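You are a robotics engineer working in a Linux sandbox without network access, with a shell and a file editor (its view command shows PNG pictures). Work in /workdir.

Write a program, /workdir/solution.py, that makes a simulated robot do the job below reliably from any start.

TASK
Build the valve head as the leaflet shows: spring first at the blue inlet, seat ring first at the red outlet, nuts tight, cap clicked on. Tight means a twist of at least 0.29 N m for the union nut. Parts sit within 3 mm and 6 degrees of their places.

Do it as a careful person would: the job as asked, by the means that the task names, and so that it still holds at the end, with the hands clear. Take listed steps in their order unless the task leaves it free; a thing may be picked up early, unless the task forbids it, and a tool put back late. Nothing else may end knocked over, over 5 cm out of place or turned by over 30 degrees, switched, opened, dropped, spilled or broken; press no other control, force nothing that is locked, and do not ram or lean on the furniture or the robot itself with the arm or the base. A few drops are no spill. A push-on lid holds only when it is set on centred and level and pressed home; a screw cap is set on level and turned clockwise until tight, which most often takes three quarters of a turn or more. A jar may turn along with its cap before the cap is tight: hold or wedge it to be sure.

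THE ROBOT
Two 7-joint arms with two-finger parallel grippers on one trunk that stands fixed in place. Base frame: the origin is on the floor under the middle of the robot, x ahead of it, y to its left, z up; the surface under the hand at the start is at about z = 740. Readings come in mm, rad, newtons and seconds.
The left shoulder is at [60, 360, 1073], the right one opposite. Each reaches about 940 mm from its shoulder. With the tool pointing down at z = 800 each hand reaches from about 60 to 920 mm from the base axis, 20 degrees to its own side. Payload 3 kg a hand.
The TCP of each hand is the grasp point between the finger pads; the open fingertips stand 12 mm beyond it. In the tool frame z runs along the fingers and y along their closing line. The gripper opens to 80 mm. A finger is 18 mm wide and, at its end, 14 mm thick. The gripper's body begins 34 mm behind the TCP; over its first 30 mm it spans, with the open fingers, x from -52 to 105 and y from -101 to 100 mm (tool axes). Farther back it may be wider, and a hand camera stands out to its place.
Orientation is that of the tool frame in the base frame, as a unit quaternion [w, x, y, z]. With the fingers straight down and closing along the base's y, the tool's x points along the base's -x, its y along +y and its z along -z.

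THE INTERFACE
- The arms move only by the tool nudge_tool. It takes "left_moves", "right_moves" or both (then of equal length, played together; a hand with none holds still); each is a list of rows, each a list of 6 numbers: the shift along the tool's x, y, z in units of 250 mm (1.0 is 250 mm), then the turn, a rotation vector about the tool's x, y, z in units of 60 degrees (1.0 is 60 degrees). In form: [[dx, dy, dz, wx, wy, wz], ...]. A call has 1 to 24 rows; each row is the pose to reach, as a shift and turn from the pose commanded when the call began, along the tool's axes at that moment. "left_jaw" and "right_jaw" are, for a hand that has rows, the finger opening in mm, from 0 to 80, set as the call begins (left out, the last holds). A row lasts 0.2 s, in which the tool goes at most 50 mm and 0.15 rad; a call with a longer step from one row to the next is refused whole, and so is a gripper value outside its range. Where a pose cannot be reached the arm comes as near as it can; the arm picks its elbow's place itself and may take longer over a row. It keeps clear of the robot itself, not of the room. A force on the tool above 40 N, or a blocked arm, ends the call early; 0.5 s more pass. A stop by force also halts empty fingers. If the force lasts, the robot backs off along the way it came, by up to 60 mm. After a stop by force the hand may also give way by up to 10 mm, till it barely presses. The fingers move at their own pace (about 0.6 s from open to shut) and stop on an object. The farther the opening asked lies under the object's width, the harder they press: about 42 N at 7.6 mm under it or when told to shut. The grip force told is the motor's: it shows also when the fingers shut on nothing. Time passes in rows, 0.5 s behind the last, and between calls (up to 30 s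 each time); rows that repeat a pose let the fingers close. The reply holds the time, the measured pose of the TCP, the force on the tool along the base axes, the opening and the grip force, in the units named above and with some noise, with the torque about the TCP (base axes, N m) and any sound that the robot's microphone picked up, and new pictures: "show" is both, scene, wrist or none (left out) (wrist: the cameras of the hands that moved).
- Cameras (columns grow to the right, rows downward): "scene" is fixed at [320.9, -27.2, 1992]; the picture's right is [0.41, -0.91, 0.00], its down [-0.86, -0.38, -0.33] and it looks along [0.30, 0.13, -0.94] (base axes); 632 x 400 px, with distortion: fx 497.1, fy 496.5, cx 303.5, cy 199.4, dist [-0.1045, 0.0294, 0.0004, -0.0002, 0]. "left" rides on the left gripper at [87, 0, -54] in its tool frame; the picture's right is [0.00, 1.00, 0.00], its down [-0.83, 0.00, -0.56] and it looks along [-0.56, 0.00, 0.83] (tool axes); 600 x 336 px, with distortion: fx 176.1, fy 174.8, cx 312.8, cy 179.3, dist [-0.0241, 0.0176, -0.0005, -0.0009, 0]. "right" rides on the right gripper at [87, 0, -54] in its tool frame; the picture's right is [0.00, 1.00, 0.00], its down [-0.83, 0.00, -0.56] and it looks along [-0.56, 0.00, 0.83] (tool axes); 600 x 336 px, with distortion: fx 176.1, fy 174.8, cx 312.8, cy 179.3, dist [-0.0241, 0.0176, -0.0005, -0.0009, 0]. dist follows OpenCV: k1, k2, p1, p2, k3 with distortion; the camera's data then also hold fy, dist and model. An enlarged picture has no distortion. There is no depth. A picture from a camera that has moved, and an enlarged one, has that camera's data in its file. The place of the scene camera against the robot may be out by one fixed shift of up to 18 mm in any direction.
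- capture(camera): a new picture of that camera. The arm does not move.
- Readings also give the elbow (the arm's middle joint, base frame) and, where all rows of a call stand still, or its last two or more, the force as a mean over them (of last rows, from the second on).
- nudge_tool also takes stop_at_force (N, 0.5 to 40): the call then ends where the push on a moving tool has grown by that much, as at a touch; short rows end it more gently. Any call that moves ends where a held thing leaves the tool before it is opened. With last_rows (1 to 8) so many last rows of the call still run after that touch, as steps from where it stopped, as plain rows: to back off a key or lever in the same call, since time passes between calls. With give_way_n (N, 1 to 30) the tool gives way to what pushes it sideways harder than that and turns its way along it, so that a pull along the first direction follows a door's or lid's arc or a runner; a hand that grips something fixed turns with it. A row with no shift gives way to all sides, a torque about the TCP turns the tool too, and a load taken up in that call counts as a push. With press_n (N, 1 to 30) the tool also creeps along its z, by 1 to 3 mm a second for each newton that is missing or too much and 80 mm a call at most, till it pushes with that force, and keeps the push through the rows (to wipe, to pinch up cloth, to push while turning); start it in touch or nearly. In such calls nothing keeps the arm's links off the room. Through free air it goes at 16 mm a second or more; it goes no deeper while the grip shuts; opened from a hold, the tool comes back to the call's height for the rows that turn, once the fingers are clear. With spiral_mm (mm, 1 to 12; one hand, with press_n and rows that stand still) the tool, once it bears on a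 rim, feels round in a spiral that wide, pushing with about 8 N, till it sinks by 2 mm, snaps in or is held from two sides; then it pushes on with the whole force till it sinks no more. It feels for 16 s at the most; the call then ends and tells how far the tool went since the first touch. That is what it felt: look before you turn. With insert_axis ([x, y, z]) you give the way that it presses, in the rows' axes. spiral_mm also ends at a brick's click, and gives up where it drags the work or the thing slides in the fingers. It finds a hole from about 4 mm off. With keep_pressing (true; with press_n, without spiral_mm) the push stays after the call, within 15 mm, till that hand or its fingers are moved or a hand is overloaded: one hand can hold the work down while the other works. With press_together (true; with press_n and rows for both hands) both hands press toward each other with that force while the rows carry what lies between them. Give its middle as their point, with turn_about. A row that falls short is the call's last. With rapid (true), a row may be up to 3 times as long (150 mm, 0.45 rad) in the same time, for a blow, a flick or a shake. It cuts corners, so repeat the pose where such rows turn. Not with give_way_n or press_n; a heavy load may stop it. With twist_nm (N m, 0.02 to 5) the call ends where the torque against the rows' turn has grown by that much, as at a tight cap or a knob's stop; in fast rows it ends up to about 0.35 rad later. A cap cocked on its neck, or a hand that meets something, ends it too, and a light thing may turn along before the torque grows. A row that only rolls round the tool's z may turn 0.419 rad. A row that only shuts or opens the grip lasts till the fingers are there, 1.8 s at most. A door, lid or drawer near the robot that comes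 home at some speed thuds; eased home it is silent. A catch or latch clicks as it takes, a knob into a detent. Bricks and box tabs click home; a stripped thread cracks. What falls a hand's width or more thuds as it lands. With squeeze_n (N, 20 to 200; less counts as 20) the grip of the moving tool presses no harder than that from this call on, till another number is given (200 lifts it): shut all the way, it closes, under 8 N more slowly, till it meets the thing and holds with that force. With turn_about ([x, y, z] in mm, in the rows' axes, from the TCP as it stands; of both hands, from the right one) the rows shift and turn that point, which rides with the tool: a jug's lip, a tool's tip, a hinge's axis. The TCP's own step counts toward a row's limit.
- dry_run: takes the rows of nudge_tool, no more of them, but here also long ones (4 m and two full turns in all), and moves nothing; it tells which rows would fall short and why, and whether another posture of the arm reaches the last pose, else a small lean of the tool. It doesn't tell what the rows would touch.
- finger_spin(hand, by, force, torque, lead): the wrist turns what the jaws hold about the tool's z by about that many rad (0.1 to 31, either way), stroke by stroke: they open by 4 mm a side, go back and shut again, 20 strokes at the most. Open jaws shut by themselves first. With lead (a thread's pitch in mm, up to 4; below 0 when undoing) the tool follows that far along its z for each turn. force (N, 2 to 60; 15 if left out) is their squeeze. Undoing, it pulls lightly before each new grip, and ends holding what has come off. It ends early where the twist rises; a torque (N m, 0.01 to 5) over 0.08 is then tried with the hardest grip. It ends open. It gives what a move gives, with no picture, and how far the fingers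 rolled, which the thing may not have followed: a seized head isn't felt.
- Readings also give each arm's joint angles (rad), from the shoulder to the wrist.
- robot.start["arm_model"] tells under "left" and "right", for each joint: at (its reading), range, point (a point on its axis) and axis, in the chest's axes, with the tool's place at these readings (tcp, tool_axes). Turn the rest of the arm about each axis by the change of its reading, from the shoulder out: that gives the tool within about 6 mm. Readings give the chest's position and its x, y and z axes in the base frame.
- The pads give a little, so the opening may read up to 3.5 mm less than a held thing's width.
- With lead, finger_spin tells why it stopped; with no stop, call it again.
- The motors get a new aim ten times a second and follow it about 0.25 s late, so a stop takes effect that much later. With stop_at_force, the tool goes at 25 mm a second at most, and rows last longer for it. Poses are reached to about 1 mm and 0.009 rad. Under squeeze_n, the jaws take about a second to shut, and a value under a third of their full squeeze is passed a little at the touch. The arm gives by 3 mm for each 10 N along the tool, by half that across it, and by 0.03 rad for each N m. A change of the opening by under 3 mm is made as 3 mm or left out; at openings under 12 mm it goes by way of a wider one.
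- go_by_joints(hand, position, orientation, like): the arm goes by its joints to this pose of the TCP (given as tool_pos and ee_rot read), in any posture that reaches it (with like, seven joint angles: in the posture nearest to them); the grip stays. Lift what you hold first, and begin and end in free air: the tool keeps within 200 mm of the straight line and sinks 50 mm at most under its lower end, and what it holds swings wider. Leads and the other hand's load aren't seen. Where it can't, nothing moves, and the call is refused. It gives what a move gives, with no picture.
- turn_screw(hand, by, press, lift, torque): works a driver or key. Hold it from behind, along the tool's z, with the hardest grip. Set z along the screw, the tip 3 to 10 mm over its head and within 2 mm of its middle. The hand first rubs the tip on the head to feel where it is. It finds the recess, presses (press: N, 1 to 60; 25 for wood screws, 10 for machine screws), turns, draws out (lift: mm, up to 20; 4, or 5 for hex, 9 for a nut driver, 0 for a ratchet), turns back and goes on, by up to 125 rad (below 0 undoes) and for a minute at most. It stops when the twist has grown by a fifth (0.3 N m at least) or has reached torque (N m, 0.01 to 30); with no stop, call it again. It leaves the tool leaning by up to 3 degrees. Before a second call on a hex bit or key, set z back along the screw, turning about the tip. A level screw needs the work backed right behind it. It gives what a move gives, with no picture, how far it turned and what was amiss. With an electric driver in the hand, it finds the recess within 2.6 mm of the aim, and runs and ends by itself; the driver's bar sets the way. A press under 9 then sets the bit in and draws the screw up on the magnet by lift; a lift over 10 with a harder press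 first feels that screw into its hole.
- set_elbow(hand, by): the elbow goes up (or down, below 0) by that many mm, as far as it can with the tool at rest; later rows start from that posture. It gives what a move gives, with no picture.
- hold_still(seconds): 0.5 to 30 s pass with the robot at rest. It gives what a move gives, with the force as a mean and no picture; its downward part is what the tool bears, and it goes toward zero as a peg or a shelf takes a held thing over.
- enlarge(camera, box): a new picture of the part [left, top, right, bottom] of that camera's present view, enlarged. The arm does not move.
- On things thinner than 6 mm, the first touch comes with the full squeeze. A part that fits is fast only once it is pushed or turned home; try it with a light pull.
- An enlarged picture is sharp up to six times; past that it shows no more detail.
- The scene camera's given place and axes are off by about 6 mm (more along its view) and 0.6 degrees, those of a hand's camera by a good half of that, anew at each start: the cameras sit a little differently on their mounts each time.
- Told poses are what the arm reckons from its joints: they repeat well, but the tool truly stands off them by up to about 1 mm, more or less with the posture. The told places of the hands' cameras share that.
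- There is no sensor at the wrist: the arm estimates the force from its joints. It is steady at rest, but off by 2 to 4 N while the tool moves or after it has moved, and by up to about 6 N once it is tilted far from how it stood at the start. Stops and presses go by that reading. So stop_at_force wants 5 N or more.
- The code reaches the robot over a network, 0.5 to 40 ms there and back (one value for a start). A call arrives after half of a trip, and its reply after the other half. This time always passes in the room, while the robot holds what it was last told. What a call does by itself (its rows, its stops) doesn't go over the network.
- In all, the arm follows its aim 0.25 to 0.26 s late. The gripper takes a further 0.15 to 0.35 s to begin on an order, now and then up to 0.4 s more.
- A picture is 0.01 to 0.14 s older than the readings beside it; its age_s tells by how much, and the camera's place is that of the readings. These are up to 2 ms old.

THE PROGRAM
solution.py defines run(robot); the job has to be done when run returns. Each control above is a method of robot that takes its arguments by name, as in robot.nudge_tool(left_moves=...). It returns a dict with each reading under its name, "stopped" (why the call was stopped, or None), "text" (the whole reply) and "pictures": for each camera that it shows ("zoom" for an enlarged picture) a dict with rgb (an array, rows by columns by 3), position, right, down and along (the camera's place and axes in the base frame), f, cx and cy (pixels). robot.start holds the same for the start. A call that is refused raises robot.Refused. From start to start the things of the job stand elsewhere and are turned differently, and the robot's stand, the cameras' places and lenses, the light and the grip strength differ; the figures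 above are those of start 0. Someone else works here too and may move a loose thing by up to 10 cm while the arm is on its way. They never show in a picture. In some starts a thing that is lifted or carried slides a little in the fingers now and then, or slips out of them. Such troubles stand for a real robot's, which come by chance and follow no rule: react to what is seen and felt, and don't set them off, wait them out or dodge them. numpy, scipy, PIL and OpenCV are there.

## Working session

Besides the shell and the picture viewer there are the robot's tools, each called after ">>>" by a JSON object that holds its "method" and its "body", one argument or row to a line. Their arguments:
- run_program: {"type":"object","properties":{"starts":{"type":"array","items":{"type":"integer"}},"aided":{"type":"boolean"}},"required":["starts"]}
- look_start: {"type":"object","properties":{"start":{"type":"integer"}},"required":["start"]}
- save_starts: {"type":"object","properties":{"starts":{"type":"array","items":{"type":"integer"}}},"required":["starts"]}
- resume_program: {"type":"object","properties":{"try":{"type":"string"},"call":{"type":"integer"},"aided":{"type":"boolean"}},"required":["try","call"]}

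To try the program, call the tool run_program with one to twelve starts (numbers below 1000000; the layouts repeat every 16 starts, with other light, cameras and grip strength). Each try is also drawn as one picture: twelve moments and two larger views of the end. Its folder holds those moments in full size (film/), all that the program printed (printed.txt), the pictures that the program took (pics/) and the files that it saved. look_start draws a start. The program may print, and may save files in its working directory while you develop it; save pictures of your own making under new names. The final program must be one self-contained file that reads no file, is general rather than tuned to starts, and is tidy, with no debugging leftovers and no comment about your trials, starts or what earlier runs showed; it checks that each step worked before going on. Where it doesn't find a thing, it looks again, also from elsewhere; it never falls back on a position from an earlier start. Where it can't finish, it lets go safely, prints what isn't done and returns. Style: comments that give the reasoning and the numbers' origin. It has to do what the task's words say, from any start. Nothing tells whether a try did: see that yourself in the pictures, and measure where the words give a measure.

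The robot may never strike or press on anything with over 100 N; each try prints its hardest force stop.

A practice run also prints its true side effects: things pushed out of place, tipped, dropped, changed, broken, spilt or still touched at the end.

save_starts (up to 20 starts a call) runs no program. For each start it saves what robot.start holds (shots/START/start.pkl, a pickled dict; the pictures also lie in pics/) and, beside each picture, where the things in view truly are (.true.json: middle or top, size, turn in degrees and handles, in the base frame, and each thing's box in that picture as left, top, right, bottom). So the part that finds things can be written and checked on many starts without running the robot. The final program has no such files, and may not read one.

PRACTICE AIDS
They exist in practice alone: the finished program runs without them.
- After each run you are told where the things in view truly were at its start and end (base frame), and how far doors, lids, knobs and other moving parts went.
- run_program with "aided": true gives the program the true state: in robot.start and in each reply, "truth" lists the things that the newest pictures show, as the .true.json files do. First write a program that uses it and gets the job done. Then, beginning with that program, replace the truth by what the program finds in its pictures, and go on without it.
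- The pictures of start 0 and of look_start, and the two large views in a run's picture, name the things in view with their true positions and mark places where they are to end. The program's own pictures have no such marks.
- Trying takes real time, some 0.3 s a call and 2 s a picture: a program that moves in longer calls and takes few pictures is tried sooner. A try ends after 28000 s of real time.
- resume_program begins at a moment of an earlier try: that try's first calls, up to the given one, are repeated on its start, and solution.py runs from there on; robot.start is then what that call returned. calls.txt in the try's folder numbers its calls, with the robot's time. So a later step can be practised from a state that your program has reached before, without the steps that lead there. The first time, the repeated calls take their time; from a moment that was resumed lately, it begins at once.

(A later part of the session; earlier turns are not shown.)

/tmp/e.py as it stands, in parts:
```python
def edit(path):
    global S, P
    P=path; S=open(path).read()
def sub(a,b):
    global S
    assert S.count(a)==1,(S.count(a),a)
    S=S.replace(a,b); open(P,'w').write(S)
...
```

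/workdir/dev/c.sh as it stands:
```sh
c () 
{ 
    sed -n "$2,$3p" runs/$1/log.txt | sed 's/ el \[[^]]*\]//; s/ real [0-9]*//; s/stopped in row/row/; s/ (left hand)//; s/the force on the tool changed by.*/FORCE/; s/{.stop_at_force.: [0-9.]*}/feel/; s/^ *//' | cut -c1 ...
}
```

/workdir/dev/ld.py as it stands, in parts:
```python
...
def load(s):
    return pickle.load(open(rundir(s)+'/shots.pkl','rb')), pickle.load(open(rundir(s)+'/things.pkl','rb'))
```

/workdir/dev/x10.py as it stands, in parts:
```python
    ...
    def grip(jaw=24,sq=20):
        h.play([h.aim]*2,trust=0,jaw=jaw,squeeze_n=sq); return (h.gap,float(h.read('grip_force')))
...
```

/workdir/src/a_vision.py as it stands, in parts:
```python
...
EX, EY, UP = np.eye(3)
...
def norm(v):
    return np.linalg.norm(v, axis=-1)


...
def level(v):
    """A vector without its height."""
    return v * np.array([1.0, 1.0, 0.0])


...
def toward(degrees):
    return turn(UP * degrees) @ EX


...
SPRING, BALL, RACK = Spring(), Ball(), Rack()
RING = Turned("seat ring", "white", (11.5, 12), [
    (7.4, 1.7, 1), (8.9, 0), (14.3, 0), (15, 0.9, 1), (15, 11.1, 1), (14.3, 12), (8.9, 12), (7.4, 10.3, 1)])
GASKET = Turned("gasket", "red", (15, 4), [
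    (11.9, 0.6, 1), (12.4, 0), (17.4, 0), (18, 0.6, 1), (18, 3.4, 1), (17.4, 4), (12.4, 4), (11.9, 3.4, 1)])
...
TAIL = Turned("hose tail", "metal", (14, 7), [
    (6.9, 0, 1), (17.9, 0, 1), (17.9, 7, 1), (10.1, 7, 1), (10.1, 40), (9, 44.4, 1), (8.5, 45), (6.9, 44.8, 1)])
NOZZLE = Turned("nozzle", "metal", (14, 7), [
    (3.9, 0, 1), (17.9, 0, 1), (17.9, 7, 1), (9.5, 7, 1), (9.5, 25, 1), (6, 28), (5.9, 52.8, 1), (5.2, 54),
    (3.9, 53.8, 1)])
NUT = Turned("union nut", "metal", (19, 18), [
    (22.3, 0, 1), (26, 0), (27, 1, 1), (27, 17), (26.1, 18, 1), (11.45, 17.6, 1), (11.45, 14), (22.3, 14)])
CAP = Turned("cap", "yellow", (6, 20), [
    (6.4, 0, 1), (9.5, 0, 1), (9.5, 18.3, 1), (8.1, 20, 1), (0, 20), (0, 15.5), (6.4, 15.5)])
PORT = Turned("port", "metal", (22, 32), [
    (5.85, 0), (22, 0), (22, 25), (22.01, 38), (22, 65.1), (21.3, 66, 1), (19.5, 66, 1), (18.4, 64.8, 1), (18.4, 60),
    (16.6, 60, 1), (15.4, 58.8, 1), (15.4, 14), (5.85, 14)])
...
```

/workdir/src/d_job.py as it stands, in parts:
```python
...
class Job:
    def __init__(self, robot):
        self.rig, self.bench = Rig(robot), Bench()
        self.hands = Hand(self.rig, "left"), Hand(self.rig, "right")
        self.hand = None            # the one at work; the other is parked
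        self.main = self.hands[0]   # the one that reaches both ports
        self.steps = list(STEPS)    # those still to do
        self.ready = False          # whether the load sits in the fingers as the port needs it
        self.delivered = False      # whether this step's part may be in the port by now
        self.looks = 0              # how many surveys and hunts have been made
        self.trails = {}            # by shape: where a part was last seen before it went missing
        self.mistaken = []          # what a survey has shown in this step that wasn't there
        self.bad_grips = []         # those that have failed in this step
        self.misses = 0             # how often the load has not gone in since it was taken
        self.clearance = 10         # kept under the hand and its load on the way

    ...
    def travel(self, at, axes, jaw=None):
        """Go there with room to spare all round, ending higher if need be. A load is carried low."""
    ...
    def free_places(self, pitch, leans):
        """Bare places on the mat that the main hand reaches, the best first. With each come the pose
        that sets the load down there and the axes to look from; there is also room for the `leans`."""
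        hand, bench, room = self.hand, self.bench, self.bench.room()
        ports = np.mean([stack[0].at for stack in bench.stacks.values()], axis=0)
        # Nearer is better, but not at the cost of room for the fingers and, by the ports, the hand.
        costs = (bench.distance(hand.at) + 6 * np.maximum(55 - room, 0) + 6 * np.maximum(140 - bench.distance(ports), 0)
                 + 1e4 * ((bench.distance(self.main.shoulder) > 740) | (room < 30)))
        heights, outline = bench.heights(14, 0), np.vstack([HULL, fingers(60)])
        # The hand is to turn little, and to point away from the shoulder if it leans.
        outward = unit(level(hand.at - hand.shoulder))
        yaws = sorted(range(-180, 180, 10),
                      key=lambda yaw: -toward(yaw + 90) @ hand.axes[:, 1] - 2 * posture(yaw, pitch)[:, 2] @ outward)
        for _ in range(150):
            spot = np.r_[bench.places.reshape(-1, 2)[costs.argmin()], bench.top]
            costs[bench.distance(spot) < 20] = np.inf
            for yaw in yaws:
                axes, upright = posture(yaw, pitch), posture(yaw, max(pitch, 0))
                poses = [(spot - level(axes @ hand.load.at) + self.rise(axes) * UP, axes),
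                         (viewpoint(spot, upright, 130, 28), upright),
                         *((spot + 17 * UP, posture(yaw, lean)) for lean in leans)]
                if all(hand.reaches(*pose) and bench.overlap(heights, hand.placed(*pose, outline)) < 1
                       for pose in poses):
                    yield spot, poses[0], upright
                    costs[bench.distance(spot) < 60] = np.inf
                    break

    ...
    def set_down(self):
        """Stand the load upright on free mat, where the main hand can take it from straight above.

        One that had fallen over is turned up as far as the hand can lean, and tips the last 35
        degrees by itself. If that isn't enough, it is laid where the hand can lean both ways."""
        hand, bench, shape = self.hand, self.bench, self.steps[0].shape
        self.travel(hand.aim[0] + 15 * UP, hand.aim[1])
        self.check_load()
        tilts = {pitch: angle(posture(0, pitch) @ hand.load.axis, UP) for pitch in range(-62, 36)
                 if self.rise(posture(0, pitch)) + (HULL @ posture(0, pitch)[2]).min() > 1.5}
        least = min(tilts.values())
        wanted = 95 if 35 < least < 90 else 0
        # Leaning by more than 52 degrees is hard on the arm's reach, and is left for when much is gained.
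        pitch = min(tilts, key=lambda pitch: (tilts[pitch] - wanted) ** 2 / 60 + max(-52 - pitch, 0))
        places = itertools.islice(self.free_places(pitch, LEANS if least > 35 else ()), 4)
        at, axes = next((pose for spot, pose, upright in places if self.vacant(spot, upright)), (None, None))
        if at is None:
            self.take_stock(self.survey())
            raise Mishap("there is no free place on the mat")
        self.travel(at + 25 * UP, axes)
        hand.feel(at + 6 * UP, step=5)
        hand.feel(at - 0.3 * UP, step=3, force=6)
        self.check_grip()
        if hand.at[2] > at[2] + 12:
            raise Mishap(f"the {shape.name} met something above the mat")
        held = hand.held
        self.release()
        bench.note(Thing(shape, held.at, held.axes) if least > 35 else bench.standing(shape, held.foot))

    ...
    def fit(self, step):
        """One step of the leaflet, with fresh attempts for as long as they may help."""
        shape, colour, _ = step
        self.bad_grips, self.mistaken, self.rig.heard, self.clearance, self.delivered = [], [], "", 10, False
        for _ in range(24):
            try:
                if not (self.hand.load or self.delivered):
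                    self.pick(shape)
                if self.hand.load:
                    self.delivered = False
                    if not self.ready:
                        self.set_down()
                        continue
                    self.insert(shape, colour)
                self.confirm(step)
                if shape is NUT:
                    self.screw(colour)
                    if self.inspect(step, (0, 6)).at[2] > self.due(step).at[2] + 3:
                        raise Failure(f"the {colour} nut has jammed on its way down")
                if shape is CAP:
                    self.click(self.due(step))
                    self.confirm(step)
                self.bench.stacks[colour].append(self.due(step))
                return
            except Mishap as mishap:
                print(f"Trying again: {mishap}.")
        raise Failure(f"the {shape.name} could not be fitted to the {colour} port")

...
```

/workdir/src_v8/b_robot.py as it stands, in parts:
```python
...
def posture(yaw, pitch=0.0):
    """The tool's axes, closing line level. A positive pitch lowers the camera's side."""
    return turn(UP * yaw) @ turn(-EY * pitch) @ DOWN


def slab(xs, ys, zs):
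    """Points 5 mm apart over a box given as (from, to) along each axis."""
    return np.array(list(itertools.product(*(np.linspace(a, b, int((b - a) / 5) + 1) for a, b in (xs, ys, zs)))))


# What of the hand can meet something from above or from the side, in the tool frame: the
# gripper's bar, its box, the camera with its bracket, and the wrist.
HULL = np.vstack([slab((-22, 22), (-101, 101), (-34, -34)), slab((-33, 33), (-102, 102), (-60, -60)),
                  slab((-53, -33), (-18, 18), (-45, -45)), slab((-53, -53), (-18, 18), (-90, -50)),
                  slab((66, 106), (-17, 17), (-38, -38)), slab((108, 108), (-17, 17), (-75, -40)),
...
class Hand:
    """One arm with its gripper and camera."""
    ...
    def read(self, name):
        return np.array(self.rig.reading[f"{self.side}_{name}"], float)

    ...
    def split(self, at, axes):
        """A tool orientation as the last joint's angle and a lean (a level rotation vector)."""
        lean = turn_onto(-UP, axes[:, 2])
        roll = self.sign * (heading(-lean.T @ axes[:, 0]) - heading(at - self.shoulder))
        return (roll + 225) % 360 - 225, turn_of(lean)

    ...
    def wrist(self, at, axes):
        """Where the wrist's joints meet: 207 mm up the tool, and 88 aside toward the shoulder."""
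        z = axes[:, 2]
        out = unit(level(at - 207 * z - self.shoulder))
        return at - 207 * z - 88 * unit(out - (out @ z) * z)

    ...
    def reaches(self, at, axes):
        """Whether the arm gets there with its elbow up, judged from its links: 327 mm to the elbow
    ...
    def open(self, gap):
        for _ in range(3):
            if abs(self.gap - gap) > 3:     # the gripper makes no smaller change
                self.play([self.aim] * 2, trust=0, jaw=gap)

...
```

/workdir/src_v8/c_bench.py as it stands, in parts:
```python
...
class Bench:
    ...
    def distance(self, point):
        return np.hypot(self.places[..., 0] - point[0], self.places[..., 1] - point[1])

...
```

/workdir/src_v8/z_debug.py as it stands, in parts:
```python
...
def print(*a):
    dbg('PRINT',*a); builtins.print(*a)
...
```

```bash
cd /workdir; cat > /tmp/ed.py <<'EOF'
exec(open('/workdir/dev/e.py').read())
edit('/workdir/src/b_robot.py')
sub('''# gripper's bar, its box, the camera with its bracket, and the wrist.
''','''# gripper's bar (its rear edges come low when it leans), its box, the camera with its bracket, and the wrist.
''')
sub('''                  slab((-53, -33), (-18, 18), (-45, -45)), slab''','''                  slab((-33, -33), (-102, 102), (-98, -79)), slab((33, 33), (-102, 102), (-98, -79)),
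                  slab((-53, -33), (-18, 18), (-45, -45)), slab''')
edit('/workdir/src/d_job.py')
sub('''        self.misses = 0 ''','''        self.stopovers = []         # where the part has been set down in this step
        self.misses = 0 ''')
sub('''        # Nearer is better, but not at the cost of room for the fingers and, by the ports, the hand.
        costs = (bench.distance(hand.at) + 6 * np.maximum(55 - room, 0) + 6 * np.maximum(140 - bench.distance(ports), 0)
                 + 1e4 * ((bench.distance(self.main.shoulder) > 740) | (room < 30)))
''','''        # Nearer is better, but not at the cost of room for the fingers and, by the ports, the hand.
        # A place that has been tried in this step has not given a good grip.
        costs = (bench.distance(hand.at) + 6 * np.maximum(55 - room, 0) + 6 * np.maximum(140 - bench.distance(ports), 0)
                 + 150 * sum(bench.distance(at) < 60 for at in self.stopovers)
                 + 1e4 * ((bench.distance(self.main.shoulder) > 720) | (room < 30)))
''')
sub('''        self.travel(at + 25 * UP, axes)
''','''        self.stopovers.append(at)
        self.travel(at + 25 * UP, axes)
''')
sub('''        self.bad_grips, self.mistaken, self.rig.heard, self.clearance, self.delivered = [], [], "", 10, False
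''','''        self.bad_grips, self.mistaken, self.stopovers = [], [], []
        self.rig.heard, self.clearance, self.delivered = "", 10, False
''')
EOF
python /tmp/ed.py; cat src/[a-y]_*.py > /tmp/m.py; cd /tmp; python - <<'EOF'
exec(open('/tmp/m.py').read())
h=Hand.__new__(Hand); h.sign=1; h.shoulder=np.array([60.,360,1073])
for b in (-50,-30,-10,0,10,13,20):
    out=[]
    for dz in (26,96):
        r=[d for d in range(300,900,5) if any(h.reaches(level(h.shoulder)+d*toward(b)+UP*(740+dz),posture(y)) for y in range(-180,180,30))]
        out.append((min(r),max(r)) if r else None)
    print(b,out)
print(norm(np.array([780-60,527-360])), h.reaches(np.array([780,527,759.]),posture(60)),h.reaches(np.array([780,527,829.]),posture(60)))
print(h.reaches(np.array([614,450,741.]),posture(70)),h.reaches(np.array([614,450,811.]),posture(70)))
EOF
```

```text
-50 [(300, 785), (320, 795)]
-30 [(300, 785), (320, 795)]
-10 [(300, 785), (320, 795)]
0 [(300, 785), (320, 795)]
10 [(300, 785), (320, 795)]
13 [(300, 785), (320, 795)]
20 [(300, 785), (320, 795)]
739.1136583773838 True True
True True
```

```bash
cd /workdir; cat > /tmp/ed.py <<'EOF'
exec(open('/workdir/dev/e.py').read())
edit('/workdir/src/d_job.py')
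sub("> 720) | (room","> 740) | (room")
sub("LEANS if least > 35 else ()), 4)","LEANS if least > 35 else (0,)), 4)")
sub("        # A place that has been tried in this step has not given a good grip.\n","        # Where the part has been set down before, it has not got a good grip, so another place is tried.\n")
EOF
python /tmp/ed.py; ./mk.sh; awk 'length>120{print FILENAME": "FNR}' src/[a-d]*.py
```

```text
2005 solution.py
```

>>> {"method": "run_program", "body": {
  "starts": [1613,1615,1616,1617,1618,1619,1620],
  "aided": true
}}

```text
start 1613: the program ran to its end; ended at 1275 s after 929 calls; force stops 0; side effects: none; picture: runs/058_start1613/film.png
truly, at the start (base frame, mm): valve head body middle [659.0, 45.0, 773.0], turned -93.0 degrees; valve spring middle [709.0, 207.0, 750.0], turned -82.0 degrees; valve ball middle [765.0, -59.0, 751.0], turned -176.0 degrees; seat ring middle [766.0, 125.0, 746.0], turned -65.0 degrees; red gasket middle [834.0, 119.0, 756.0], turned -96.0 degrees; seat ring middle [774.0, 211.0, 746.0], turned 33.0 degrees; valve ball middle [584.0, 184.0, 751.0], turned -176.0 degrees; valve spring middle [643.0, 238.0, 750.0], turned -82.0 degrees; red gasket middle [837.0, 54.0, 756.0], turned -90.0 degrees; barbed hose tail middle [579.0, 260.0, 762.0], turned 69.0 degrees; filling nozzle middle [849.0, 254.0, 767.0], turned -129.0 degrees; union nut middle [615.0, 454.0, 749.0], turned 28.0 degrees; union nut middle [737.0, 357.0, 749.0], turned -141.0 degrees; nozzle cap middle [807.0, 400.0, 750.0], turned 13.0 degrees; coil nut middle [667.0, -207.0, 746.0], turned -90.0 degrees; coil nut middle [742.0, -207.0, 746.0], turned -90.0 degrees
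truly, at the end (base frame, mm): valve head body middle [659.0, 45.0, 773.0], turned -93.0 degrees; valve spring middle [654.0, 91.0, 764.0], turned -134.0 degrees; valve ball middle [654.0, 91.0, 781.0], turned 141.0 degrees; seat ring middle [654.0, 91.0, 793.0], turned 30.0 degrees; valve ball middle [650.0, -1.0, 773.0], turned -180.0 degrees; valve spring middle [650.0, 0.0, 789.0], turned -115.0 degrees; barbed hose tail middle [655.0, 92.0, 827.0], turned 66.0 degrees; filling nozzle middle [650.0, 0.0, 831.0], turned 154.0 degrees; union nut middle [655.0, 91.0, 807.0], turned -90.0 degrees; union nut middle [650.0, -1.0, 807.0], turned -56.0 degrees; nozzle cap middle [650.0, 0.0, 853.0], turned 10.0 degrees; coil nut middle [667.0, -207.0, 746.0], turned -90.0 degrees
Trying again: the spring is not where and as it was thought to be.
Trying again: the hose tail has slid in the fingers.
The valve head is built.
FINAL [('d body', 773, 0), ('spring', 764, 0), ('e ball', 781, 5), ('t ring', 760, 0), ('gasket', 802, 0), ('t ring', 793, 2), ('e ball', 773, 9), ('spring', 789, 2), ('gasket', 802, 0), ('e tail', 827, 0), ('nozzle', 831, 0), ('on nut', 807, 0), ('on nut', 807, 0), ('le cap', 853, 0)]

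start 1615: the program ran to its end; ended at 1515 s after 1103 calls; force stops 0; side effects: none; picture: runs/058_start1615/film.png
truly, at the start (base frame, mm): valve head body middle [564.0, 96.0, 773.0], turned -151.0 degrees; valve spring middle [554.0, 273.0, 750.0], turned -61.0 degrees; valve ball middle [835.0, 139.0, 751.0], turned 89.0 degrees; seat ring middle [690.0, 242.0, 746.0], turned -68.0 degrees; red gasket middle [776.0, 157.0, 756.0], turned -88.0 degrees; seat ring middle [798.0, 265.0, 746.0], turned -91.0 degrees; valve ball middle [765.0, -101.0, 751.0], turned -177.0 degrees; valve spring middle [621.0, 339.0, 750.0], turned 109.0 degrees; red gasket middle [788.0, 48.0, 752.0], turned -86.0 degrees; barbed hose tail middle [700.0, 129.0, 762.0], turned 100.0 degrees; filling nozzle middle [873.0, 506.0, 767.0], turned -20.0 degrees; union nut middle [584.0, 443.0, 749.0], turned -157.0 degrees; union nut middle [737.0, 455.0, 749.0], turned 75.0 degrees; nozzle cap middle [769.0, 386.0, 750.0], turned -151.0 degrees; coil nut middle [617.0, -157.0, 746.0], turned -90.0 degrees; coil nut middle [692.0, -157.0, 746.0], turned -90.0 degrees
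truly, at the end (base frame, mm): valve head body middle [564.0, 95.0, 773.0], turned -151.0 degrees; valve spring middle [601.0, 123.0, 764.0], turned 173.0 degrees; valve ball middle [521.0, 80.0, 773.0], turned -43.0 degrees; seat ring middle [521.0, 80.0, 760.0], turned -70.0 degrees; red gasket middle [521.0, 79.0, 802.0], turned 80.0 degrees; seat ring middle [601.0, 124.0, 793.0], turned 153.0 degrees; valve ball middle [601.0, 123.0, 780.0], turned 69.0 degrees; valve spring middle [521.0, 79.0, 789.0], turned 110.0 degrees; red gasket middle [601.0, 124.0, 802.0], turned -82.0 degrees; barbed hose tail middle [602.0, 123.0, 827.0], turned 44.0 degrees; filling nozzle middle [522.0, 79.0, 831.0], turned 140.0 degrees; union nut middle [521.0, 79.0, 807.0], turned -115.0 degrees; union nut middle [601.0, 123.0, 807.0], turned 99.0 degrees; nozzle cap middle [522.0, 79.0, 854.0], turned -152.0 degrees; coil nut middle [617.0, -157.0, 746.0], turned -90.0 degrees; blue valve middle [742.0, -317.0, 773.0], turned -90.0 degrees
Trying again: the spring has slid in the fingers.
Trying again: the arm was stopped on its way.
Trying again: the hose tail sits askew on the blue port.
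Trying again: the hose tail slipped out of the fingers.
Trying again: the arm was stopped on its way.
Trying again: the hose tail slipped out of the fingers.
The valve head is built.
FINAL [('d body', 773, 0), ('spring', 764, 0), ('e ball', 773, 4), ('t ring', 760, 0), ('gasket', 802, 0), ('t ring', 793, 5), ('e ball', 780, 27), ('spring', 789, 1), ('gasket', 802, 0), ('e tail', 827, 0), ('nozzle', 831, 0), ('on nut', 807, 0), ('on nut', 807, 0), ('le cap', 854, 0)]

start 1616: the program ran to its end; ended at 2034 s after 1517 calls; force stops 1, the hardest at 41 N; side effects: none; picture: runs/058_start1616/film.png
truly, at the start (base frame, mm): valve head body middle [628.0, -9.0, 773.0], turned 76.0 degrees; valve spring middle [554.0, 159.0, 750.0], turned 79.0 degrees; valve ball middle [714.0, 74.0, 751.0], turned -15.0 degrees; seat ring middle [615.0, 116.0, 746.0], turned -62.0 degrees; red gasket middle [837.0, 112.0, 756.0], turned -90.0 degrees; seat ring middle [616.0, 208.0, 746.0], turned 94.0 degrees; valve ball middle [680.0, 160.0, 751.0], turned 5.0 degrees; valve spring middle [739.0, 308.0, 750.0], turned -90.0 degrees; red gasket middle [832.0, 15.0, 755.0], turned -99.0 degrees; barbed hose tail middle [759.0, 148.0, 762.0], turned -56.0 degrees; filling nozzle middle [820.0, 202.0, 767.0], turned 100.0 degrees; union nut middle [561.0, 318.0, 749.0], turned 1.0 degrees; union nut middle [838.0, 288.0, 749.0], turned 31.0 degrees; nozzle cap middle [786.0, 433.0, 750.0], turned -148.0 degrees; coil nut middle [667.0, -207.0, 746.0], turned -90.0 degrees; coil nut middle [742.0, -207.0, 746.0], turned -90.0 degrees
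truly, at the end (base frame, mm): valve head body middle [627.0, -9.0, 773.0], turned 76.0 degrees; valve spring middle [646.0, 33.0, 789.0], turned -6.0 degrees; valve ball middle [622.0, -55.0, 781.0], turned -10.0 degrees; seat ring middle [646.0, 34.0, 760.0], turned -58.0 degrees; red gasket middle [623.0, -55.0, 802.0], turned -14.0 degrees; seat ring middle [623.0, -56.0, 793.0], turned 83.0 degrees; valve ball middle [646.0, 34.0, 773.0], turned -37.0 degrees; valve spring middle [622.0, -55.0, 764.0], turned -179.0 degrees; red gasket middle [646.0, 34.0, 802.0], turned 177.0 degrees; barbed hose tail middle [623.0, -56.0, 827.0], turned -61.0 degrees; filling nozzle middle [646.0, 34.0, 831.0], turned 97.0 degrees; union nut middle [646.0, 33.0, 807.0], turned 42.0 degrees; union nut middle [623.0, -56.0, 807.0], turned 112.0 degrees; nozzle cap middle [646.0, 34.0, 853.0], turned 48.0 degrees; coil nut middle [667.0, -207.0, 746.0], turned -90.0 degrees
Trying again: the spring has slid in the fingers.
Trying again: the spring slipped out of the fingers.
Trying again: the fingers did not close on the gasket as they should.
Trying again: the fingers met something above the gasket.
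Trying again: the fingers met something above the gasket.
Trying again: there was no room to take the gasket.
Trying again: the gasket slipped out of the fingers.
Trying again: there was no room to take the gasket.
Trying again: the fingers met something above the gasket.
Trying again: there was no room to take the gasket.
Trying again: the rack is in the way of the fingers.
Trying again: the fingers met something above the gasket.
Trying again: there was no room to take the gasket.
Trying again: the fingers met something above the gasket.
Trying again: the fingers met something above the gasket.
Trying again: the gasket slipped out of the fingers.
The valve head is built.
FINAL [('d body', 773, 0), ('spring', 789, 2), ('e ball', 781, 4), ('t ring', 760, 0), ('gasket', 802, 0), ('t ring', 793, 3), ('e ball', 773, 78), ('spring', 764, 0), ('gasket', 802, 0), ('e tail', 827, 0), ('nozzle', 831, 0), ('on nut', 807, 0), ('on nut', 807, 0), ('le cap', 853, 0)]

start 1617: the program ran to its end; ended at 486 s after 359 calls; force stops 0; side effects: none; picture: runs/058_start1617/film.png
truly, at the start (base frame, mm): valve head body middle [496.0, 26.0, 773.0], turned -62.0 degrees; valve spring middle [642.0, 172.0, 750.0], turned 107.0 degrees; valve ball middle [657.0, 90.0, 751.0], turned -81.0 degrees; seat ring middle [618.0, 228.0, 746.0], turned -106.0 degrees; red gasket middle [734.0, 125.0, 756.0], turned -83.0 degrees; seat ring middle [563.0, 338.0, 746.0], turned -16.0 degrees; valve ball middle [596.0, 62.0, 751.0], turned -143.0 degrees; valve spring middle [481.0, 297.0, 750.0], turned -110.0 degrees; red gasket middle [733.0, -6.0, 752.0], turned -72.0 degrees; barbed hose tail middle [717.0, 194.0, 762.0], turned 69.0 degrees; filling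 nozzle middle [693.0, 257.0, 767.0], turned -171.0 degrees; union nut middle [501.0, 415.0, 749.0], turned -171.0 degrees; union nut middle [666.0, 441.0, 749.0], turned 3.0 degrees; nozzle cap middle [624.0, 351.0, 750.0], turned -9.0 degrees; coil nut middle [717.0, -207.0, 746.0], turned -90.0 degrees; coil nut middle [642.0, -207.0, 746.0], turned -90.0 degrees
truly, at the end (base frame, mm): valve head body middle [496.0, 26.0, 773.0], turned -62.0 degrees; valve spring middle [468.0, 64.0, 764.0], turned 38.0 degrees; valve ball middle [511.0, -17.0, 773.0], turned -81.0 degrees; seat ring middle [511.0, -17.0, 760.0], turned -124.0 degrees; red gasket middle [734.0, 125.0, 756.0], turned -83.0 degrees; seat ring middle [467.0, 63.0, 793.0], turned -38.0 degrees; valve ball middle [468.0, 64.0, 781.0], turned -83.0 degrees; valve spring middle [511.0, -18.0, 789.0], turned -112.0 degrees; red gasket middle [733.0, -6.0, 752.0], turned -72.0 degrees; barbed hose tail middle [717.0, 194.0, 762.0], turned 69.0 degrees; filling nozzle middle [693.0, 257.0, 767.0], turned -171.0 degrees; union nut middle [501.0, 415.0, 749.0], turned -171.0 degrees; union nut middle [666.0, 441.0, 749.0], turned 3.0 degrees; nozzle cap middle [624.0, 351.0, 750.0], turned -9.0 degrees; coil nut middle [567.0, -207.0, 746.0], turned -90.0 degrees; blue valve middle [692.0, -367.0, 773.0], turned -90.0 degrees
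Trying again: the spring has slid in the fingers.
Trying again: the spring has slid in the fingers.
Trying again: the spring has slid in the fingers.
Trying again: the spring has slid in the fingers.
Giving up: the spring is stuck in the red port. Not done: spring at the red port, gasket at the blue port, gasket at the red port, hose tail at the blue port, nozzle at the red port, union nut at the red port, union nut at the blue port, cap at the red port

start 1618: the program ran to its end; ended at 1008 s after 737 calls; force stops 0; side effects: none; picture: runs/058_start1618/film.png
truly, at the start (base frame, mm): valve head body middle [574.0, 56.0, 773.0], turned -116.0 degrees; valve spring middle [434.0, 72.0, 750.0], turned 17.0 degrees; valve ball middle [601.0, 333.0, 751.0], turned 6.0 degrees; seat ring middle [611.0, 210.0, 746.0], turned -80.0 degrees; red gasket middle [735.0, 116.0, 756.0], turned -76.0 degrees; seat ring middle [670.0, 285.0, 746.0], turned -76.0 degrees; valve ball middle [766.0, 287.0, 751.0], turned -7.0 degrees; valve spring middle [508.0, 204.0, 750.0], turned -90.0 degrees; red gasket middle [736.0, 23.0, 756.0], turned -98.0 degrees; barbed hose tail middle [707.0, 208.0, 762.0], turned -104.0 degrees; filling nozzle middle [803.0, 399.0, 767.0], turned -13.0 degrees; union nut middle [450.0, 289.0, 749.0], turned 91.0 degrees; union nut middle [548.0, 428.0, 749.0], turned -156.0 degrees; nozzle cap middle [725.0, 355.0, 750.0], turned -86.0 degrees; coil nut middle [642.0, -207.0, 746.0], turned -90.0 degrees; coil nut middle [567.0, -207.0, 746.0], turned -90.0 degrees
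truly, at the end (base frame, mm): valve head body middle [574.0, 55.0, 773.0], turned -116.0 degrees; valve spring middle [548.0, 17.0, 789.0], turned -25.0 degrees; valve ball middle [589.0, 100.0, 781.0], turned 55.0 degrees; seat ring middle [548.0, 18.0, 760.0], turned -86.0 degrees; seat ring middle [588.0, 100.0, 793.0], turned -80.0 degrees; valve ball middle [548.0, 18.0, 773.0], turned -143.0 degrees; valve spring middle [589.0, 100.0, 764.0], turned 176.0 degrees; red gasket middle [588.0, 100.0, 802.0], turned -124.0 degrees; barbed hose tail middle [589.0, 100.0, 827.0], turned -110.0 degrees; filling nozzle middle [548.0, 17.0, 831.0], turned -48.0 degrees; union nut middle [548.0, 17.0, 807.0], turned 129.0 degrees; union nut middle [588.0, 100.0, 807.0], turned 32.0 degrees; nozzle cap middle [548.0, 17.0, 853.0], turned -172.0 degrees; coil nut middle [567.0, -207.0, 746.0], turned -90.0 degrees; blue valve middle [692.0, -367.0, 773.0], turned -90.0 degrees; yellow valve middle [692.0, -287.0, 773.0], turned -90.0 degrees
Trying again: the cap is not where and as it was thought to be.
The valve head is built.
FINAL [('d body', 773, 0), ('spring', 789, 1), ('e ball', 781, 128), ('t ring', 760, 0), ('gasket', 802, 0), ('t ring', 793, 4), ('e ball', 773, 7), ('spring', 764, 0), ('gasket', 802, 0), ('e tail', 827, 0), ('nozzle', 831, 0), ('on nut', 807, 0), ('on nut', 807, 0), ('le cap', 853, 0)]

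start 1619: the program ran to its end; ended at 981 s after 749 calls; force stops 0; side effects: none; picture: runs/058_start1619/film.png
truly, at the start (base frame, mm): valve head body middle [638.0, 78.0, 773.0], turned 84.0 degrees; valve spring middle [728.0, 258.0, 750.0], turned -128.0 degrees; valve ball middle [671.0, 252.0, 751.0], turned -76.0 degrees; seat ring middle [712.0, 189.0, 746.0], turned -3.0 degrees; red gasket middle [788.0, 174.0, 756.0], turned -89.0 degrees; seat ring middle [652.0, 316.0, 746.0], turned 164.0 degrees; valve ball middle [683.0, -28.0, 751.0], turned -92.0 degrees; valve spring middle [575.0, 325.0, 750.0], turned 53.0 degrees; red gasket middle [784.0, 98.0, 756.0], turned -85.0 degrees; barbed hose tail middle [838.0, 271.0, 762.0], turned 82.0 degrees; filling nozzle middle [798.0, 363.0, 767.0], turned 157.0 degrees; union nut middle [502.0, 359.0, 749.0], turned 161.0 degrees; union nut middle [669.0, 459.0, 749.0], turned -18.0 degrees; nozzle cap middle [775.0, 427.0, 750.0], turned -80.0 degrees; coil nut middle [617.0, -157.0, 746.0], turned -90.0 degrees; coil nut middle [692.0, -157.0, 746.0], turned -90.0 degrees
truly, at the end (base frame, mm): valve head body middle [637.0, 77.0, 773.0], turned 83.0 degrees; valve spring middle [638.0, 30.0, 764.0], turned -179.0 degrees; valve ball middle [650.0, 121.0, 773.0], turned -84.0 degrees; seat ring middle [650.0, 121.0, 760.0], turned -11.0 degrees; seat ring middle [639.0, 30.0, 793.0], turned 155.0 degrees; valve spring middle [650.0, 122.0, 789.0], turned 36.0 degrees; red gasket middle [639.0, 31.0, 802.0], turned -111.0 degrees; barbed hose tail middle [640.0, 30.0, 827.0], turned -5.0 degrees; filling nozzle middle [649.0, 121.0, 831.0], turned 106.0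 degrees; union nut middle [650.0, 122.0, 807.0], turned -160.0 degrees; union nut middle [639.0, 30.0, 807.0], turned -9.0 degrees; nozzle cap middle [649.0, 121.0, 854.0], turned -87.0 degrees; coil nut middle [617.0, -157.0, 746.0], turned -90.0 degrees; blue valve middle [742.0, -317.0, 773.0], turned -90.0 degrees
Trying again: the cap did not go into the red port.
The valve head is built.
FINAL [('d body', 773, 0), ('spring', 764, 0), ('e ball', 773, 16), ('t ring', 760, 0), ('gasket', 802, 0), ('t ring', 793, 3), ('e ball', 781, 14), ('spring', 789, 3), ('gasket', 802, 0), ('e tail', 827, 0), ('nozzle', 831, 0), ('on nut', 807, 0), ('on nut', 807, 0), ('le cap', 854, 0)]

start 1620: the program ran to its end; ended at 1094 s after 801 calls; force stops 0; side effects: none; picture: runs/058_start1620/film.png
truly, at the start (base frame, mm): valve head body middle [487.0, 2.0, 773.0], turned -52.0 degrees; valve spring middle [586.0, 154.0, 750.0], turned -104.0 degrees; valve ball middle [690.0, 179.0, 751.0], turned -96.0 degrees; seat ring middle [639.0, 59.0, 746.0], turned 155.0 degrees; red gasket middle [737.0, 112.0, 756.0], turned -90.0 degrees; seat ring middle [658.0, 205.0, 746.0], turned -130.0 degrees; valve ball middle [616.0, -37.0, 751.0], turned -165.0 degrees; valve spring middle [511.0, 298.0, 750.0], turned -88.0 degrees; red gasket middle [742.0, -14.0, 752.0], turned -88.0 degrees; barbed hose tail middle [805.0, 69.0, 762.0], turned 51.0 degrees; filling nozzle middle [729.0, 341.0, 767.0], turned -129.0 degrees; union nut middle [584.0, 431.0, 749.0], turned 99.0 degrees; union nut middle [583.0, 347.0, 749.0], turned -160.0 degrees; nozzle cap middle [654.0, 262.0, 750.0], turned -61.0 degrees; coil nut middle [567.0, -207.0, 746.0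], turned -90.0 degrees; coil nut middle [642.0, -207.0, 746.0], turned -90.0 degrees
truly, at the end (base frame, mm): valve head body middle [487.0, 1.0, 773.0], turned -52.0 degrees; valve spring middle [453.0, 32.0, 764.0], turned -116.0 degrees; valve ball middle [510.0, -40.0, 773.0], turned -102.0 degrees; seat ring middle [510.0, -40.0, 760.0], turned 147.0 degrees; red gasket middle [510.0, -39.0, 802.0], turned -63.0 degrees; seat ring middle [453.0, 32.0, 793.0], turned -130.0 degrees; valve ball middle [453.0, 32.0, 781.0], turned -160.0 degrees; valve spring middle [509.0, -39.0, 789.0], turned -90.0 degrees; red gasket middle [453.0, 33.0, 802.0], turned -40.0 degrees; barbed hose tail middle [453.0, 33.0, 827.0], turned 19.0 degrees; filling nozzle middle [510.0, -40.0, 831.0], turned -131.0 degrees; union nut middle [453.0, 33.0, 807.0], turned 31.0 degrees; union nut middle [510.0, -40.0, 807.0], turned -116.0 degrees; nozzle cap middle [510.0, -40.0, 854.0], turned -63.0 degrees; coil nut middle [567.0, -207.0, 746.0], turned -90.0 degrees; blue valve middle [692.0, -367.0, 773.0], turned -90.0 degrees
Trying again: there was no room to take the gasket.
The valve head is built.
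FINAL [('d body', 773, 0), ('spring', 764, 0), ('e ball', 773, 64), ('t ring', 760, 0), ('gasket', 802, 0), ('t ring', 793, 2), ('e ball', 781, 55), ('spring', 789, 3), ('gasket', 802, 0), ('e tail', 827, 0), ('nozzle', 831, 0), ('on nut', 807, 0), ('on nut', 807, 0), ('le cap', 854, 0)]
```

```bash
cd /workdir; . dev/c.sh; n=$(grep -n "^> confirm \['spring red" runs/058_start1617/log.txt | head -1| cut -d: -f1); c 058_start1617 $n $((n+90)) | grep -v "^mv" | cut -c1-140; cat dev/tiles.py
```

```text
> confirm ['spring red'] call 320
> inspect ['spring red'] call 320
fit#94 [inspect] port at [511.2, -17.6, 773.5] tilt 0.0 score 0.80 col 0.20 
fit#95 [inspect] spring at [511.4, -17.9, 789.5] tilt 0.0 score 0.46 col 1.00 | err [0.4, 0.1, 0.5] tilt 3
fit#96 [inspect] spring at [511.1, -15.7, 799.5] tilt 0.0 score 0.45 col 1.00 | err [0.1, 2.3, 10.5] tilt 3
fit#97 [inspect] spring at [511.4, -17.4, 809.5] tilt 0.0 score 0.55 col 1.00 | err [0.4, 0.6, 20.5] tilt 3
> prod ['spring red'] call 322
> inspect ['spring red'] call 327
fit#98 [inspect] port at [511.2, -17.6, 773.5] tilt 0.0 score 0.84 col 0.08 
fit#99 [inspect] spring at [510.2, -17.4, 789.5] tilt 0.0 score 0.45 col 1.00 | err [-0.8, 0.6, 0.5] tilt 2
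fit#100 [inspect] spring at [510.0, -18.7, 799.5] tilt 0.0 score 0.46 col 1.00 | err [-1.0, -0.7, 10.5] tilt 2
fit#101 [inspect] spring at [511.1, -18.4, 809.5] tilt 0.0 score 0.59 col 1.00 | err [0.1, -0.4, 20.5] tilt 2
> prod ['spring red'] call 331
> inspect ['spring red'] call 336
fit#102 [inspect] port at [511.1, -17.4, 773.5] tilt 0.0 score 0.78 col 0.20 
fit#103 [inspect] spring at [510.9, -17.8, 789.5] tilt 0.0 score 0.48 col 1.00 | err [-0.1, 0.2, 0.5] tilt 2
fit#104 [inspect] spring at [510.8, -15.6, 799.5] tilt 0.0 score 0.45 col 1.00 | err [-0.2, 2.4, 10.5] tilt 2
fit#105 [inspect] spring at [510.9, -16.9, 809.5] tilt 0.0 score 0.57 col 1.00 | err [-0.1, 1.1, 20.5] tilt 2
> prod ['spring red'] call 341
> inspect ['spring red'] call 346
fit#106 [inspect] port at [511.1, -17.6, 773.5] tilt 0.0 score 0.81 col 0.24 
fit#107 [inspect] spring at [511.0, -17.3, 789.5] tilt 0.0 score 0.47 col 1.00 | err [0.0, 0.7, 0.5] tilt 2
fit#108 [inspect] spring at [510.1, -16.2, 799.5] tilt 0.0 score 0.43 col 1.00 | err [-0.9, 1.8, 10.5] tilt 2
fit#109 [inspect] spring at [511.4, -17.6, 809.5] tilt 0.0 score 0.58 col 1.00 | err [0.4, 0.4, 20.5] tilt 2
> prod ['spring red'] call 349
PRINT Giving up: the spring is stuck in the red port. Not done: spring at the red port, gasket at the blue port, gasket at the red port, hos
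elbow max 409.0 calls 359.85526299476624 cpu 41.866207706 rss 450
# tiles.py out run:idx ...   (crops from the sheets)
import sys,cv2,numpy as np
T=[]
for a in sys.argv[1:]:
    r,ii=a.split(':')
    for i in map(int,ii.split(',')):
        im=cv2.imread(f'/workdir/runs/{r}/sheet{i//36}.jpg'); k=i%36
        T.append(im[k//6*300:k//6*300+300,k%6*300:k%6*300+300])
c=min(5,len(T)); T+=[T[0]*0]*(-len(T)%c)
cv2.imwrite('/tmp/t.jpg',np.vstack([np.hstack(T[i:i+c]) for i in range(0,len(T),c)]))
```

```bash
cd /workdir; python dev/tiles.py 058_start1617:95,97,99,101,109; python - <<'EOF'
import re,glob,numpy as np
# spring inspections: score by height against truth
for col,base in (('red',789),('blue',764)):
  rows=[]
  for f in sorted(glob.glob('/workdir/runs/0[45]*/log.txt')):
    L=open(f).read().split('\n')
    for i,l in enumerate(L):
        if l.startswith(f"> inspect ['spring {col}']"):
            c=[]
            for k in L[i+1:i+40]:
                if k.startswith('> ') or k.startswith('PRINT'): break
                q=re.match(r"\s*fit#(\d+) \[inspect\] spring at (\[[^]]*\]) tilt \S+ score (\S+) col \S+ *\| err (\[[^]]*\]) tilt (\d+)",k)
                if q: c.append((float(q[3]),eval(q[2])[2]-eval(q[4])[2],int(q[5]),q[1]))
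            if c: rows.append((round(c[0][1]-base),c[0][2],[x[0] for x in c],f.split('/')[3],c[0][3]))
  print(col,len(rows))
  for r in sorted(rows,key=lambda r:(abs(r[0])>3,-(max(r[2][2:])-r[2][0]))):
      if abs(r[0])>3 or max(r[2][2:])-r[2][0]>0.02: print('  ',r)
EOF
```

```text
red 72
   (0, 3, [0.46, 0.47, 0.61], '041_start30', '99')
   (0, 3, [0.46, 0.58, 0.6], '057_start1613', '91')
   (0, 2, [0.45, 0.46, 0.59], '058_start1617', '99')
   (0, 2, [0.48, 0.58, 0.61], '058_start1615', '89')
   (0, 3, [0.43, 0.43, 0.55], '051_start42', '100')
   (0, 2, [0.47, 0.4, 0.59], '040_start26', '106')
   (0, 3, [0.47, 0.43, 0.59], '041_start30', '103')
   (0, 2, [0.48, 0.59, 0.6], '051_start24', '86')
   (0, 0, [0.39, 0.5, 0.51], '054_start47', '85')
   (0, 3, [0.49, 0.49, 0.61], '057_start1612', '98')
   (0, 2, [0.49, 0.6, 0.61], '058_start1613', '83')
   (0, 2, [0.5, 0.43, 0.62], '058_start1620', '83')
   (0, 2, [0.48, 0.48, 0.6], '058_start1620', '87')
   (0, 2, [0.47, 0.58, 0.58], '042_start14', '82')
   (0, 2, [0.48, 0.41, 0.59], '051_start24', '82')
   (0, 2, [0.47, 0.43, 0.58], '058_start1617', '107')
   (0, 2, [0.46, 0.47, 0.57], '040_start30', '95')
   (0, 3, [0.46, 0.58, 0.57], '041_start37', '81')
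   (0, 2, [0.44, 0.43, 0.54], '042_start42', '100')
   (0, 2, [0.49, 0.49, 0.59], '040_start30', '91')
   (0, 1, [0.5, 0.57, 0.6], '058_start1618', '79')
   (0, 1, [0.46, 0.58, 0.55], '051_start49', '80')
   (0, 3, [0.46, 0.45, 0.55], '058_start1617', '95')
   (0, 1, [0.5, 0.47, 0.59], '040_start26', '110')
   (0, 2, [0.48, 0.45, 0.57], '058_start1617', '103')
   (0, 3, [0.51, 0.43, 0.6], '058_start1620', '79')
   (0, 2, [0.47, 0.58, 0.55], '041_start33', '82')
   (0, 1, [0.45, 0.52, 0.53], '051_start36', '79')
   (0, 3, [0.49, 0.6, 0.57], '040_start31', '87')
   (0, 2, [0.5, 0.41, 0.58], '042_start42', '104')
   (0, 3, [0.47, 0.54, 0.54], '040_start21', '86')
   (0, 2, [0.52, 0.43, 0.59], '040_start30', '99')
   (0, 2, [0.52, 0.42, 0.59], '041_start30', '107')
   (0, 2, [0.5, 0.44, 0.57], '051_start51', '84')
   (0, 2, [0.54, 0.44, 0.61], '058_start1620', '91')
   (0, 2, [0.47, 0.47, 0.53], '056_start1606', '79')
   (0, 2, [0.5, 0.6, 0.56], '058_start1616', '83')
   (0, 2, [0.49, 0.43, 0.55], '058_start1619', '79')
   (0, 3, [0.45, 0.38, 0.51], '057_start1614', '97')
   (0, 1, [0.55, 0.42, 0.61], '040_start26', '114')
   (0, 3, [0.52, 0.59, 0.58], '051_start57', '91')
   (0, 1, [0.55, 0.46, 0.61], '054_start24', '86')
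   (0, 2, [0.47, 0.51, 0.52], '040_start22', '79')
   (0, 2, [0.51, 0.56, 0.56], '054_start40', '82')
   (0, 2, [0.5, 0.53, 0.55], '056_start1603', '83')
   (0, 3, [0.52, 0.43, 0.57], '051_start42', '104')
   (0, 1, [0.51, 0.48, 0.55], '041_start23', '82')
   (0, 1, [0.47, 0.52, 0.51], '041_start45', '100')
   (0, 1, [0.57, 0.47, 0.61], '042_start24', '83')
   (0, 2, [0.45, 0.5, 0.49], '042_start47', '85')
   (0, 2, [0.52, 0.46, 0.55], '040_start28', '80')
   (0, 3, [0.52, 0.47, 0.55], '054_start59', '89')
   (0, 3, [0.58, 0.52, 0.61], '057_start1611', '91')
   (0, 1, [0.55, 0.57, 0.58], '042_start20', '81')
   (0, 3, [0.48, 0.52, 0.5], '042_start45', '95')
   (10, 9, [0.46, 0.48, 0.63], '054_start24', '82')
blue 56
   (0, 0, [0.43, 0.39, 0.44, 0.36, 0.48], '040_start30', '43')
   (0, 0, [0.42, 0.41, 0.47, 0.35, 0.46], '051_start42', '34')
   (0, 0, [0.47, 0.43, 0.51, 0.47, 0.46], '058_start1613', '35')
   (0, 0, [0.45, 0.42, 0.45, 0.34, 0.49], '057_start1611', '43')
   (0, 0, [0.48, 0.42, 0.43, 0.45, 0.5], '058_start1618', '34')
```

View /tmp/t.jpg

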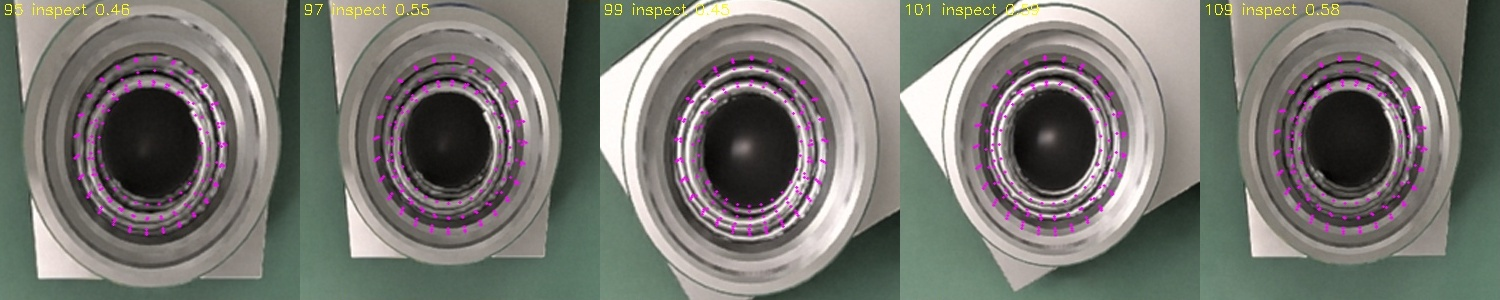

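```bash
cd /workdir; cat dev/flip.py | head -20; cat > dev/presence.py <<'EOF'
exec(open('/workdir/dev/flip.py').read().split('SH=')[0])
import sys
NAMES={s.name:s for s in (SPRING,RING,BALL,GASKET,PORT,TAIL,NOZZLE,NUT,CAP)}
data=[]
for f in sorted(glob.glob('/workdir/runs/05[1-8]*/rec.pkl')):
    try: rec=pickle.load(open(f,'rb'))
    except Exception: continue
    seen=set()
    for i,r in enumerate(rec[:-1]):
        n=rec[i+1]
        if r['ctx']=='inspect' and r['shape']=='port' and n['ctx']=='inspect' and n['truth']:
            below=tuple(o[0] for o in n['others'])[1:]; key=(below,n['shape'])
            if key in seen: continue
            seen.add(key)
            if norm(level(n['truth']['centre']-r['end'][0]))<3: data.append(dict(run=f.split('/')[3],below=below,shape=n['shape'],view=n['view'],others=n['others'],truth=n['truth']))
pickle.dump(data,open('/tmp/pres.pkl','wb'))
print(collections.Counter((d['below'],d['shape']) for d in data))
EOF
python dev/presence.py
```

```text
import pickle,glob,sys,os
exec(open('/workdir/src/a_vision.py').read())
def recview(r):
    d=r['view']; v=View.__new__(View); v.rgb=cv2.imdecode(d['rgb'],-1); v.f,v.middle,v.eye,v.axes,v.told,v.mat=d['f'],d['middle'],d['eye'],d['axes'],d['told'],d['mat']; v.fields={}
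    v.fingers=Thing(Fingers(d['fingers'][0]),*d['fingers'][1:]); return v
SH={'cap':CAP,'union nut':NUT}
out=[]; ims=[]
for f in sorted(glob.glob('/workdir/runs/0[345]*/rec.pkl')):
    try: rec=pickle.load(open(f,'rb'))
    except Exception: continue
    for r in rec:
        if r['shape'] in SH and r['ctx']=='examine' and r['truth'] and (r['truth']['tilt']<3 or r['truth']['tilt']>177) and abs(r['truth']['centre'][2]-749.5)<2 and norm(r['end'][0]-r['truth']['centre'])<4:
            v=recview(r); S=[]
            for ax in (np.eye(3),turn(180*EX)):
                t=Thing(SH[r['shape']],level(r['end'][0])+UP*(740.2+SH[r['shape']].height/2),ax); S.append(refine(search(t,[v],4),[v]).score)
            out.append((r['shape'],r['truth']['tilt']>90,*S,f.split('/')[3]))
for s in SH:
    for fl in (False,True):
        o=[x for x in out if x[0]==s and x[1]==fl]; d=np.array([x[2]-x[3] for x in o])
        print(s,'flipped' if fl else 'upright',len(o),'up-flip',np.round(np.sort(d)[[0,1,2,len(d)//2,-3,-2,-1]],2) if len(d)>2 else d, [(round(x[2],2),round(x[3],2),x[4]) for x in o] if fl else '')
Counter({((), 'spring'): 32, ((), 'seat ring'): 32, (('spring',), 'ball'): 32, (('seat ring',), 'ball'): 32, (('spring', 'ball'), 'seat ring'): 32, (('seat ring', 'ball'), 'spring'): 32, (('seat ring', 'ball', 'spring'), 'gasket'): 30, (('spring', 'ball', 'seat ring'), 'gasket'): 25})
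```

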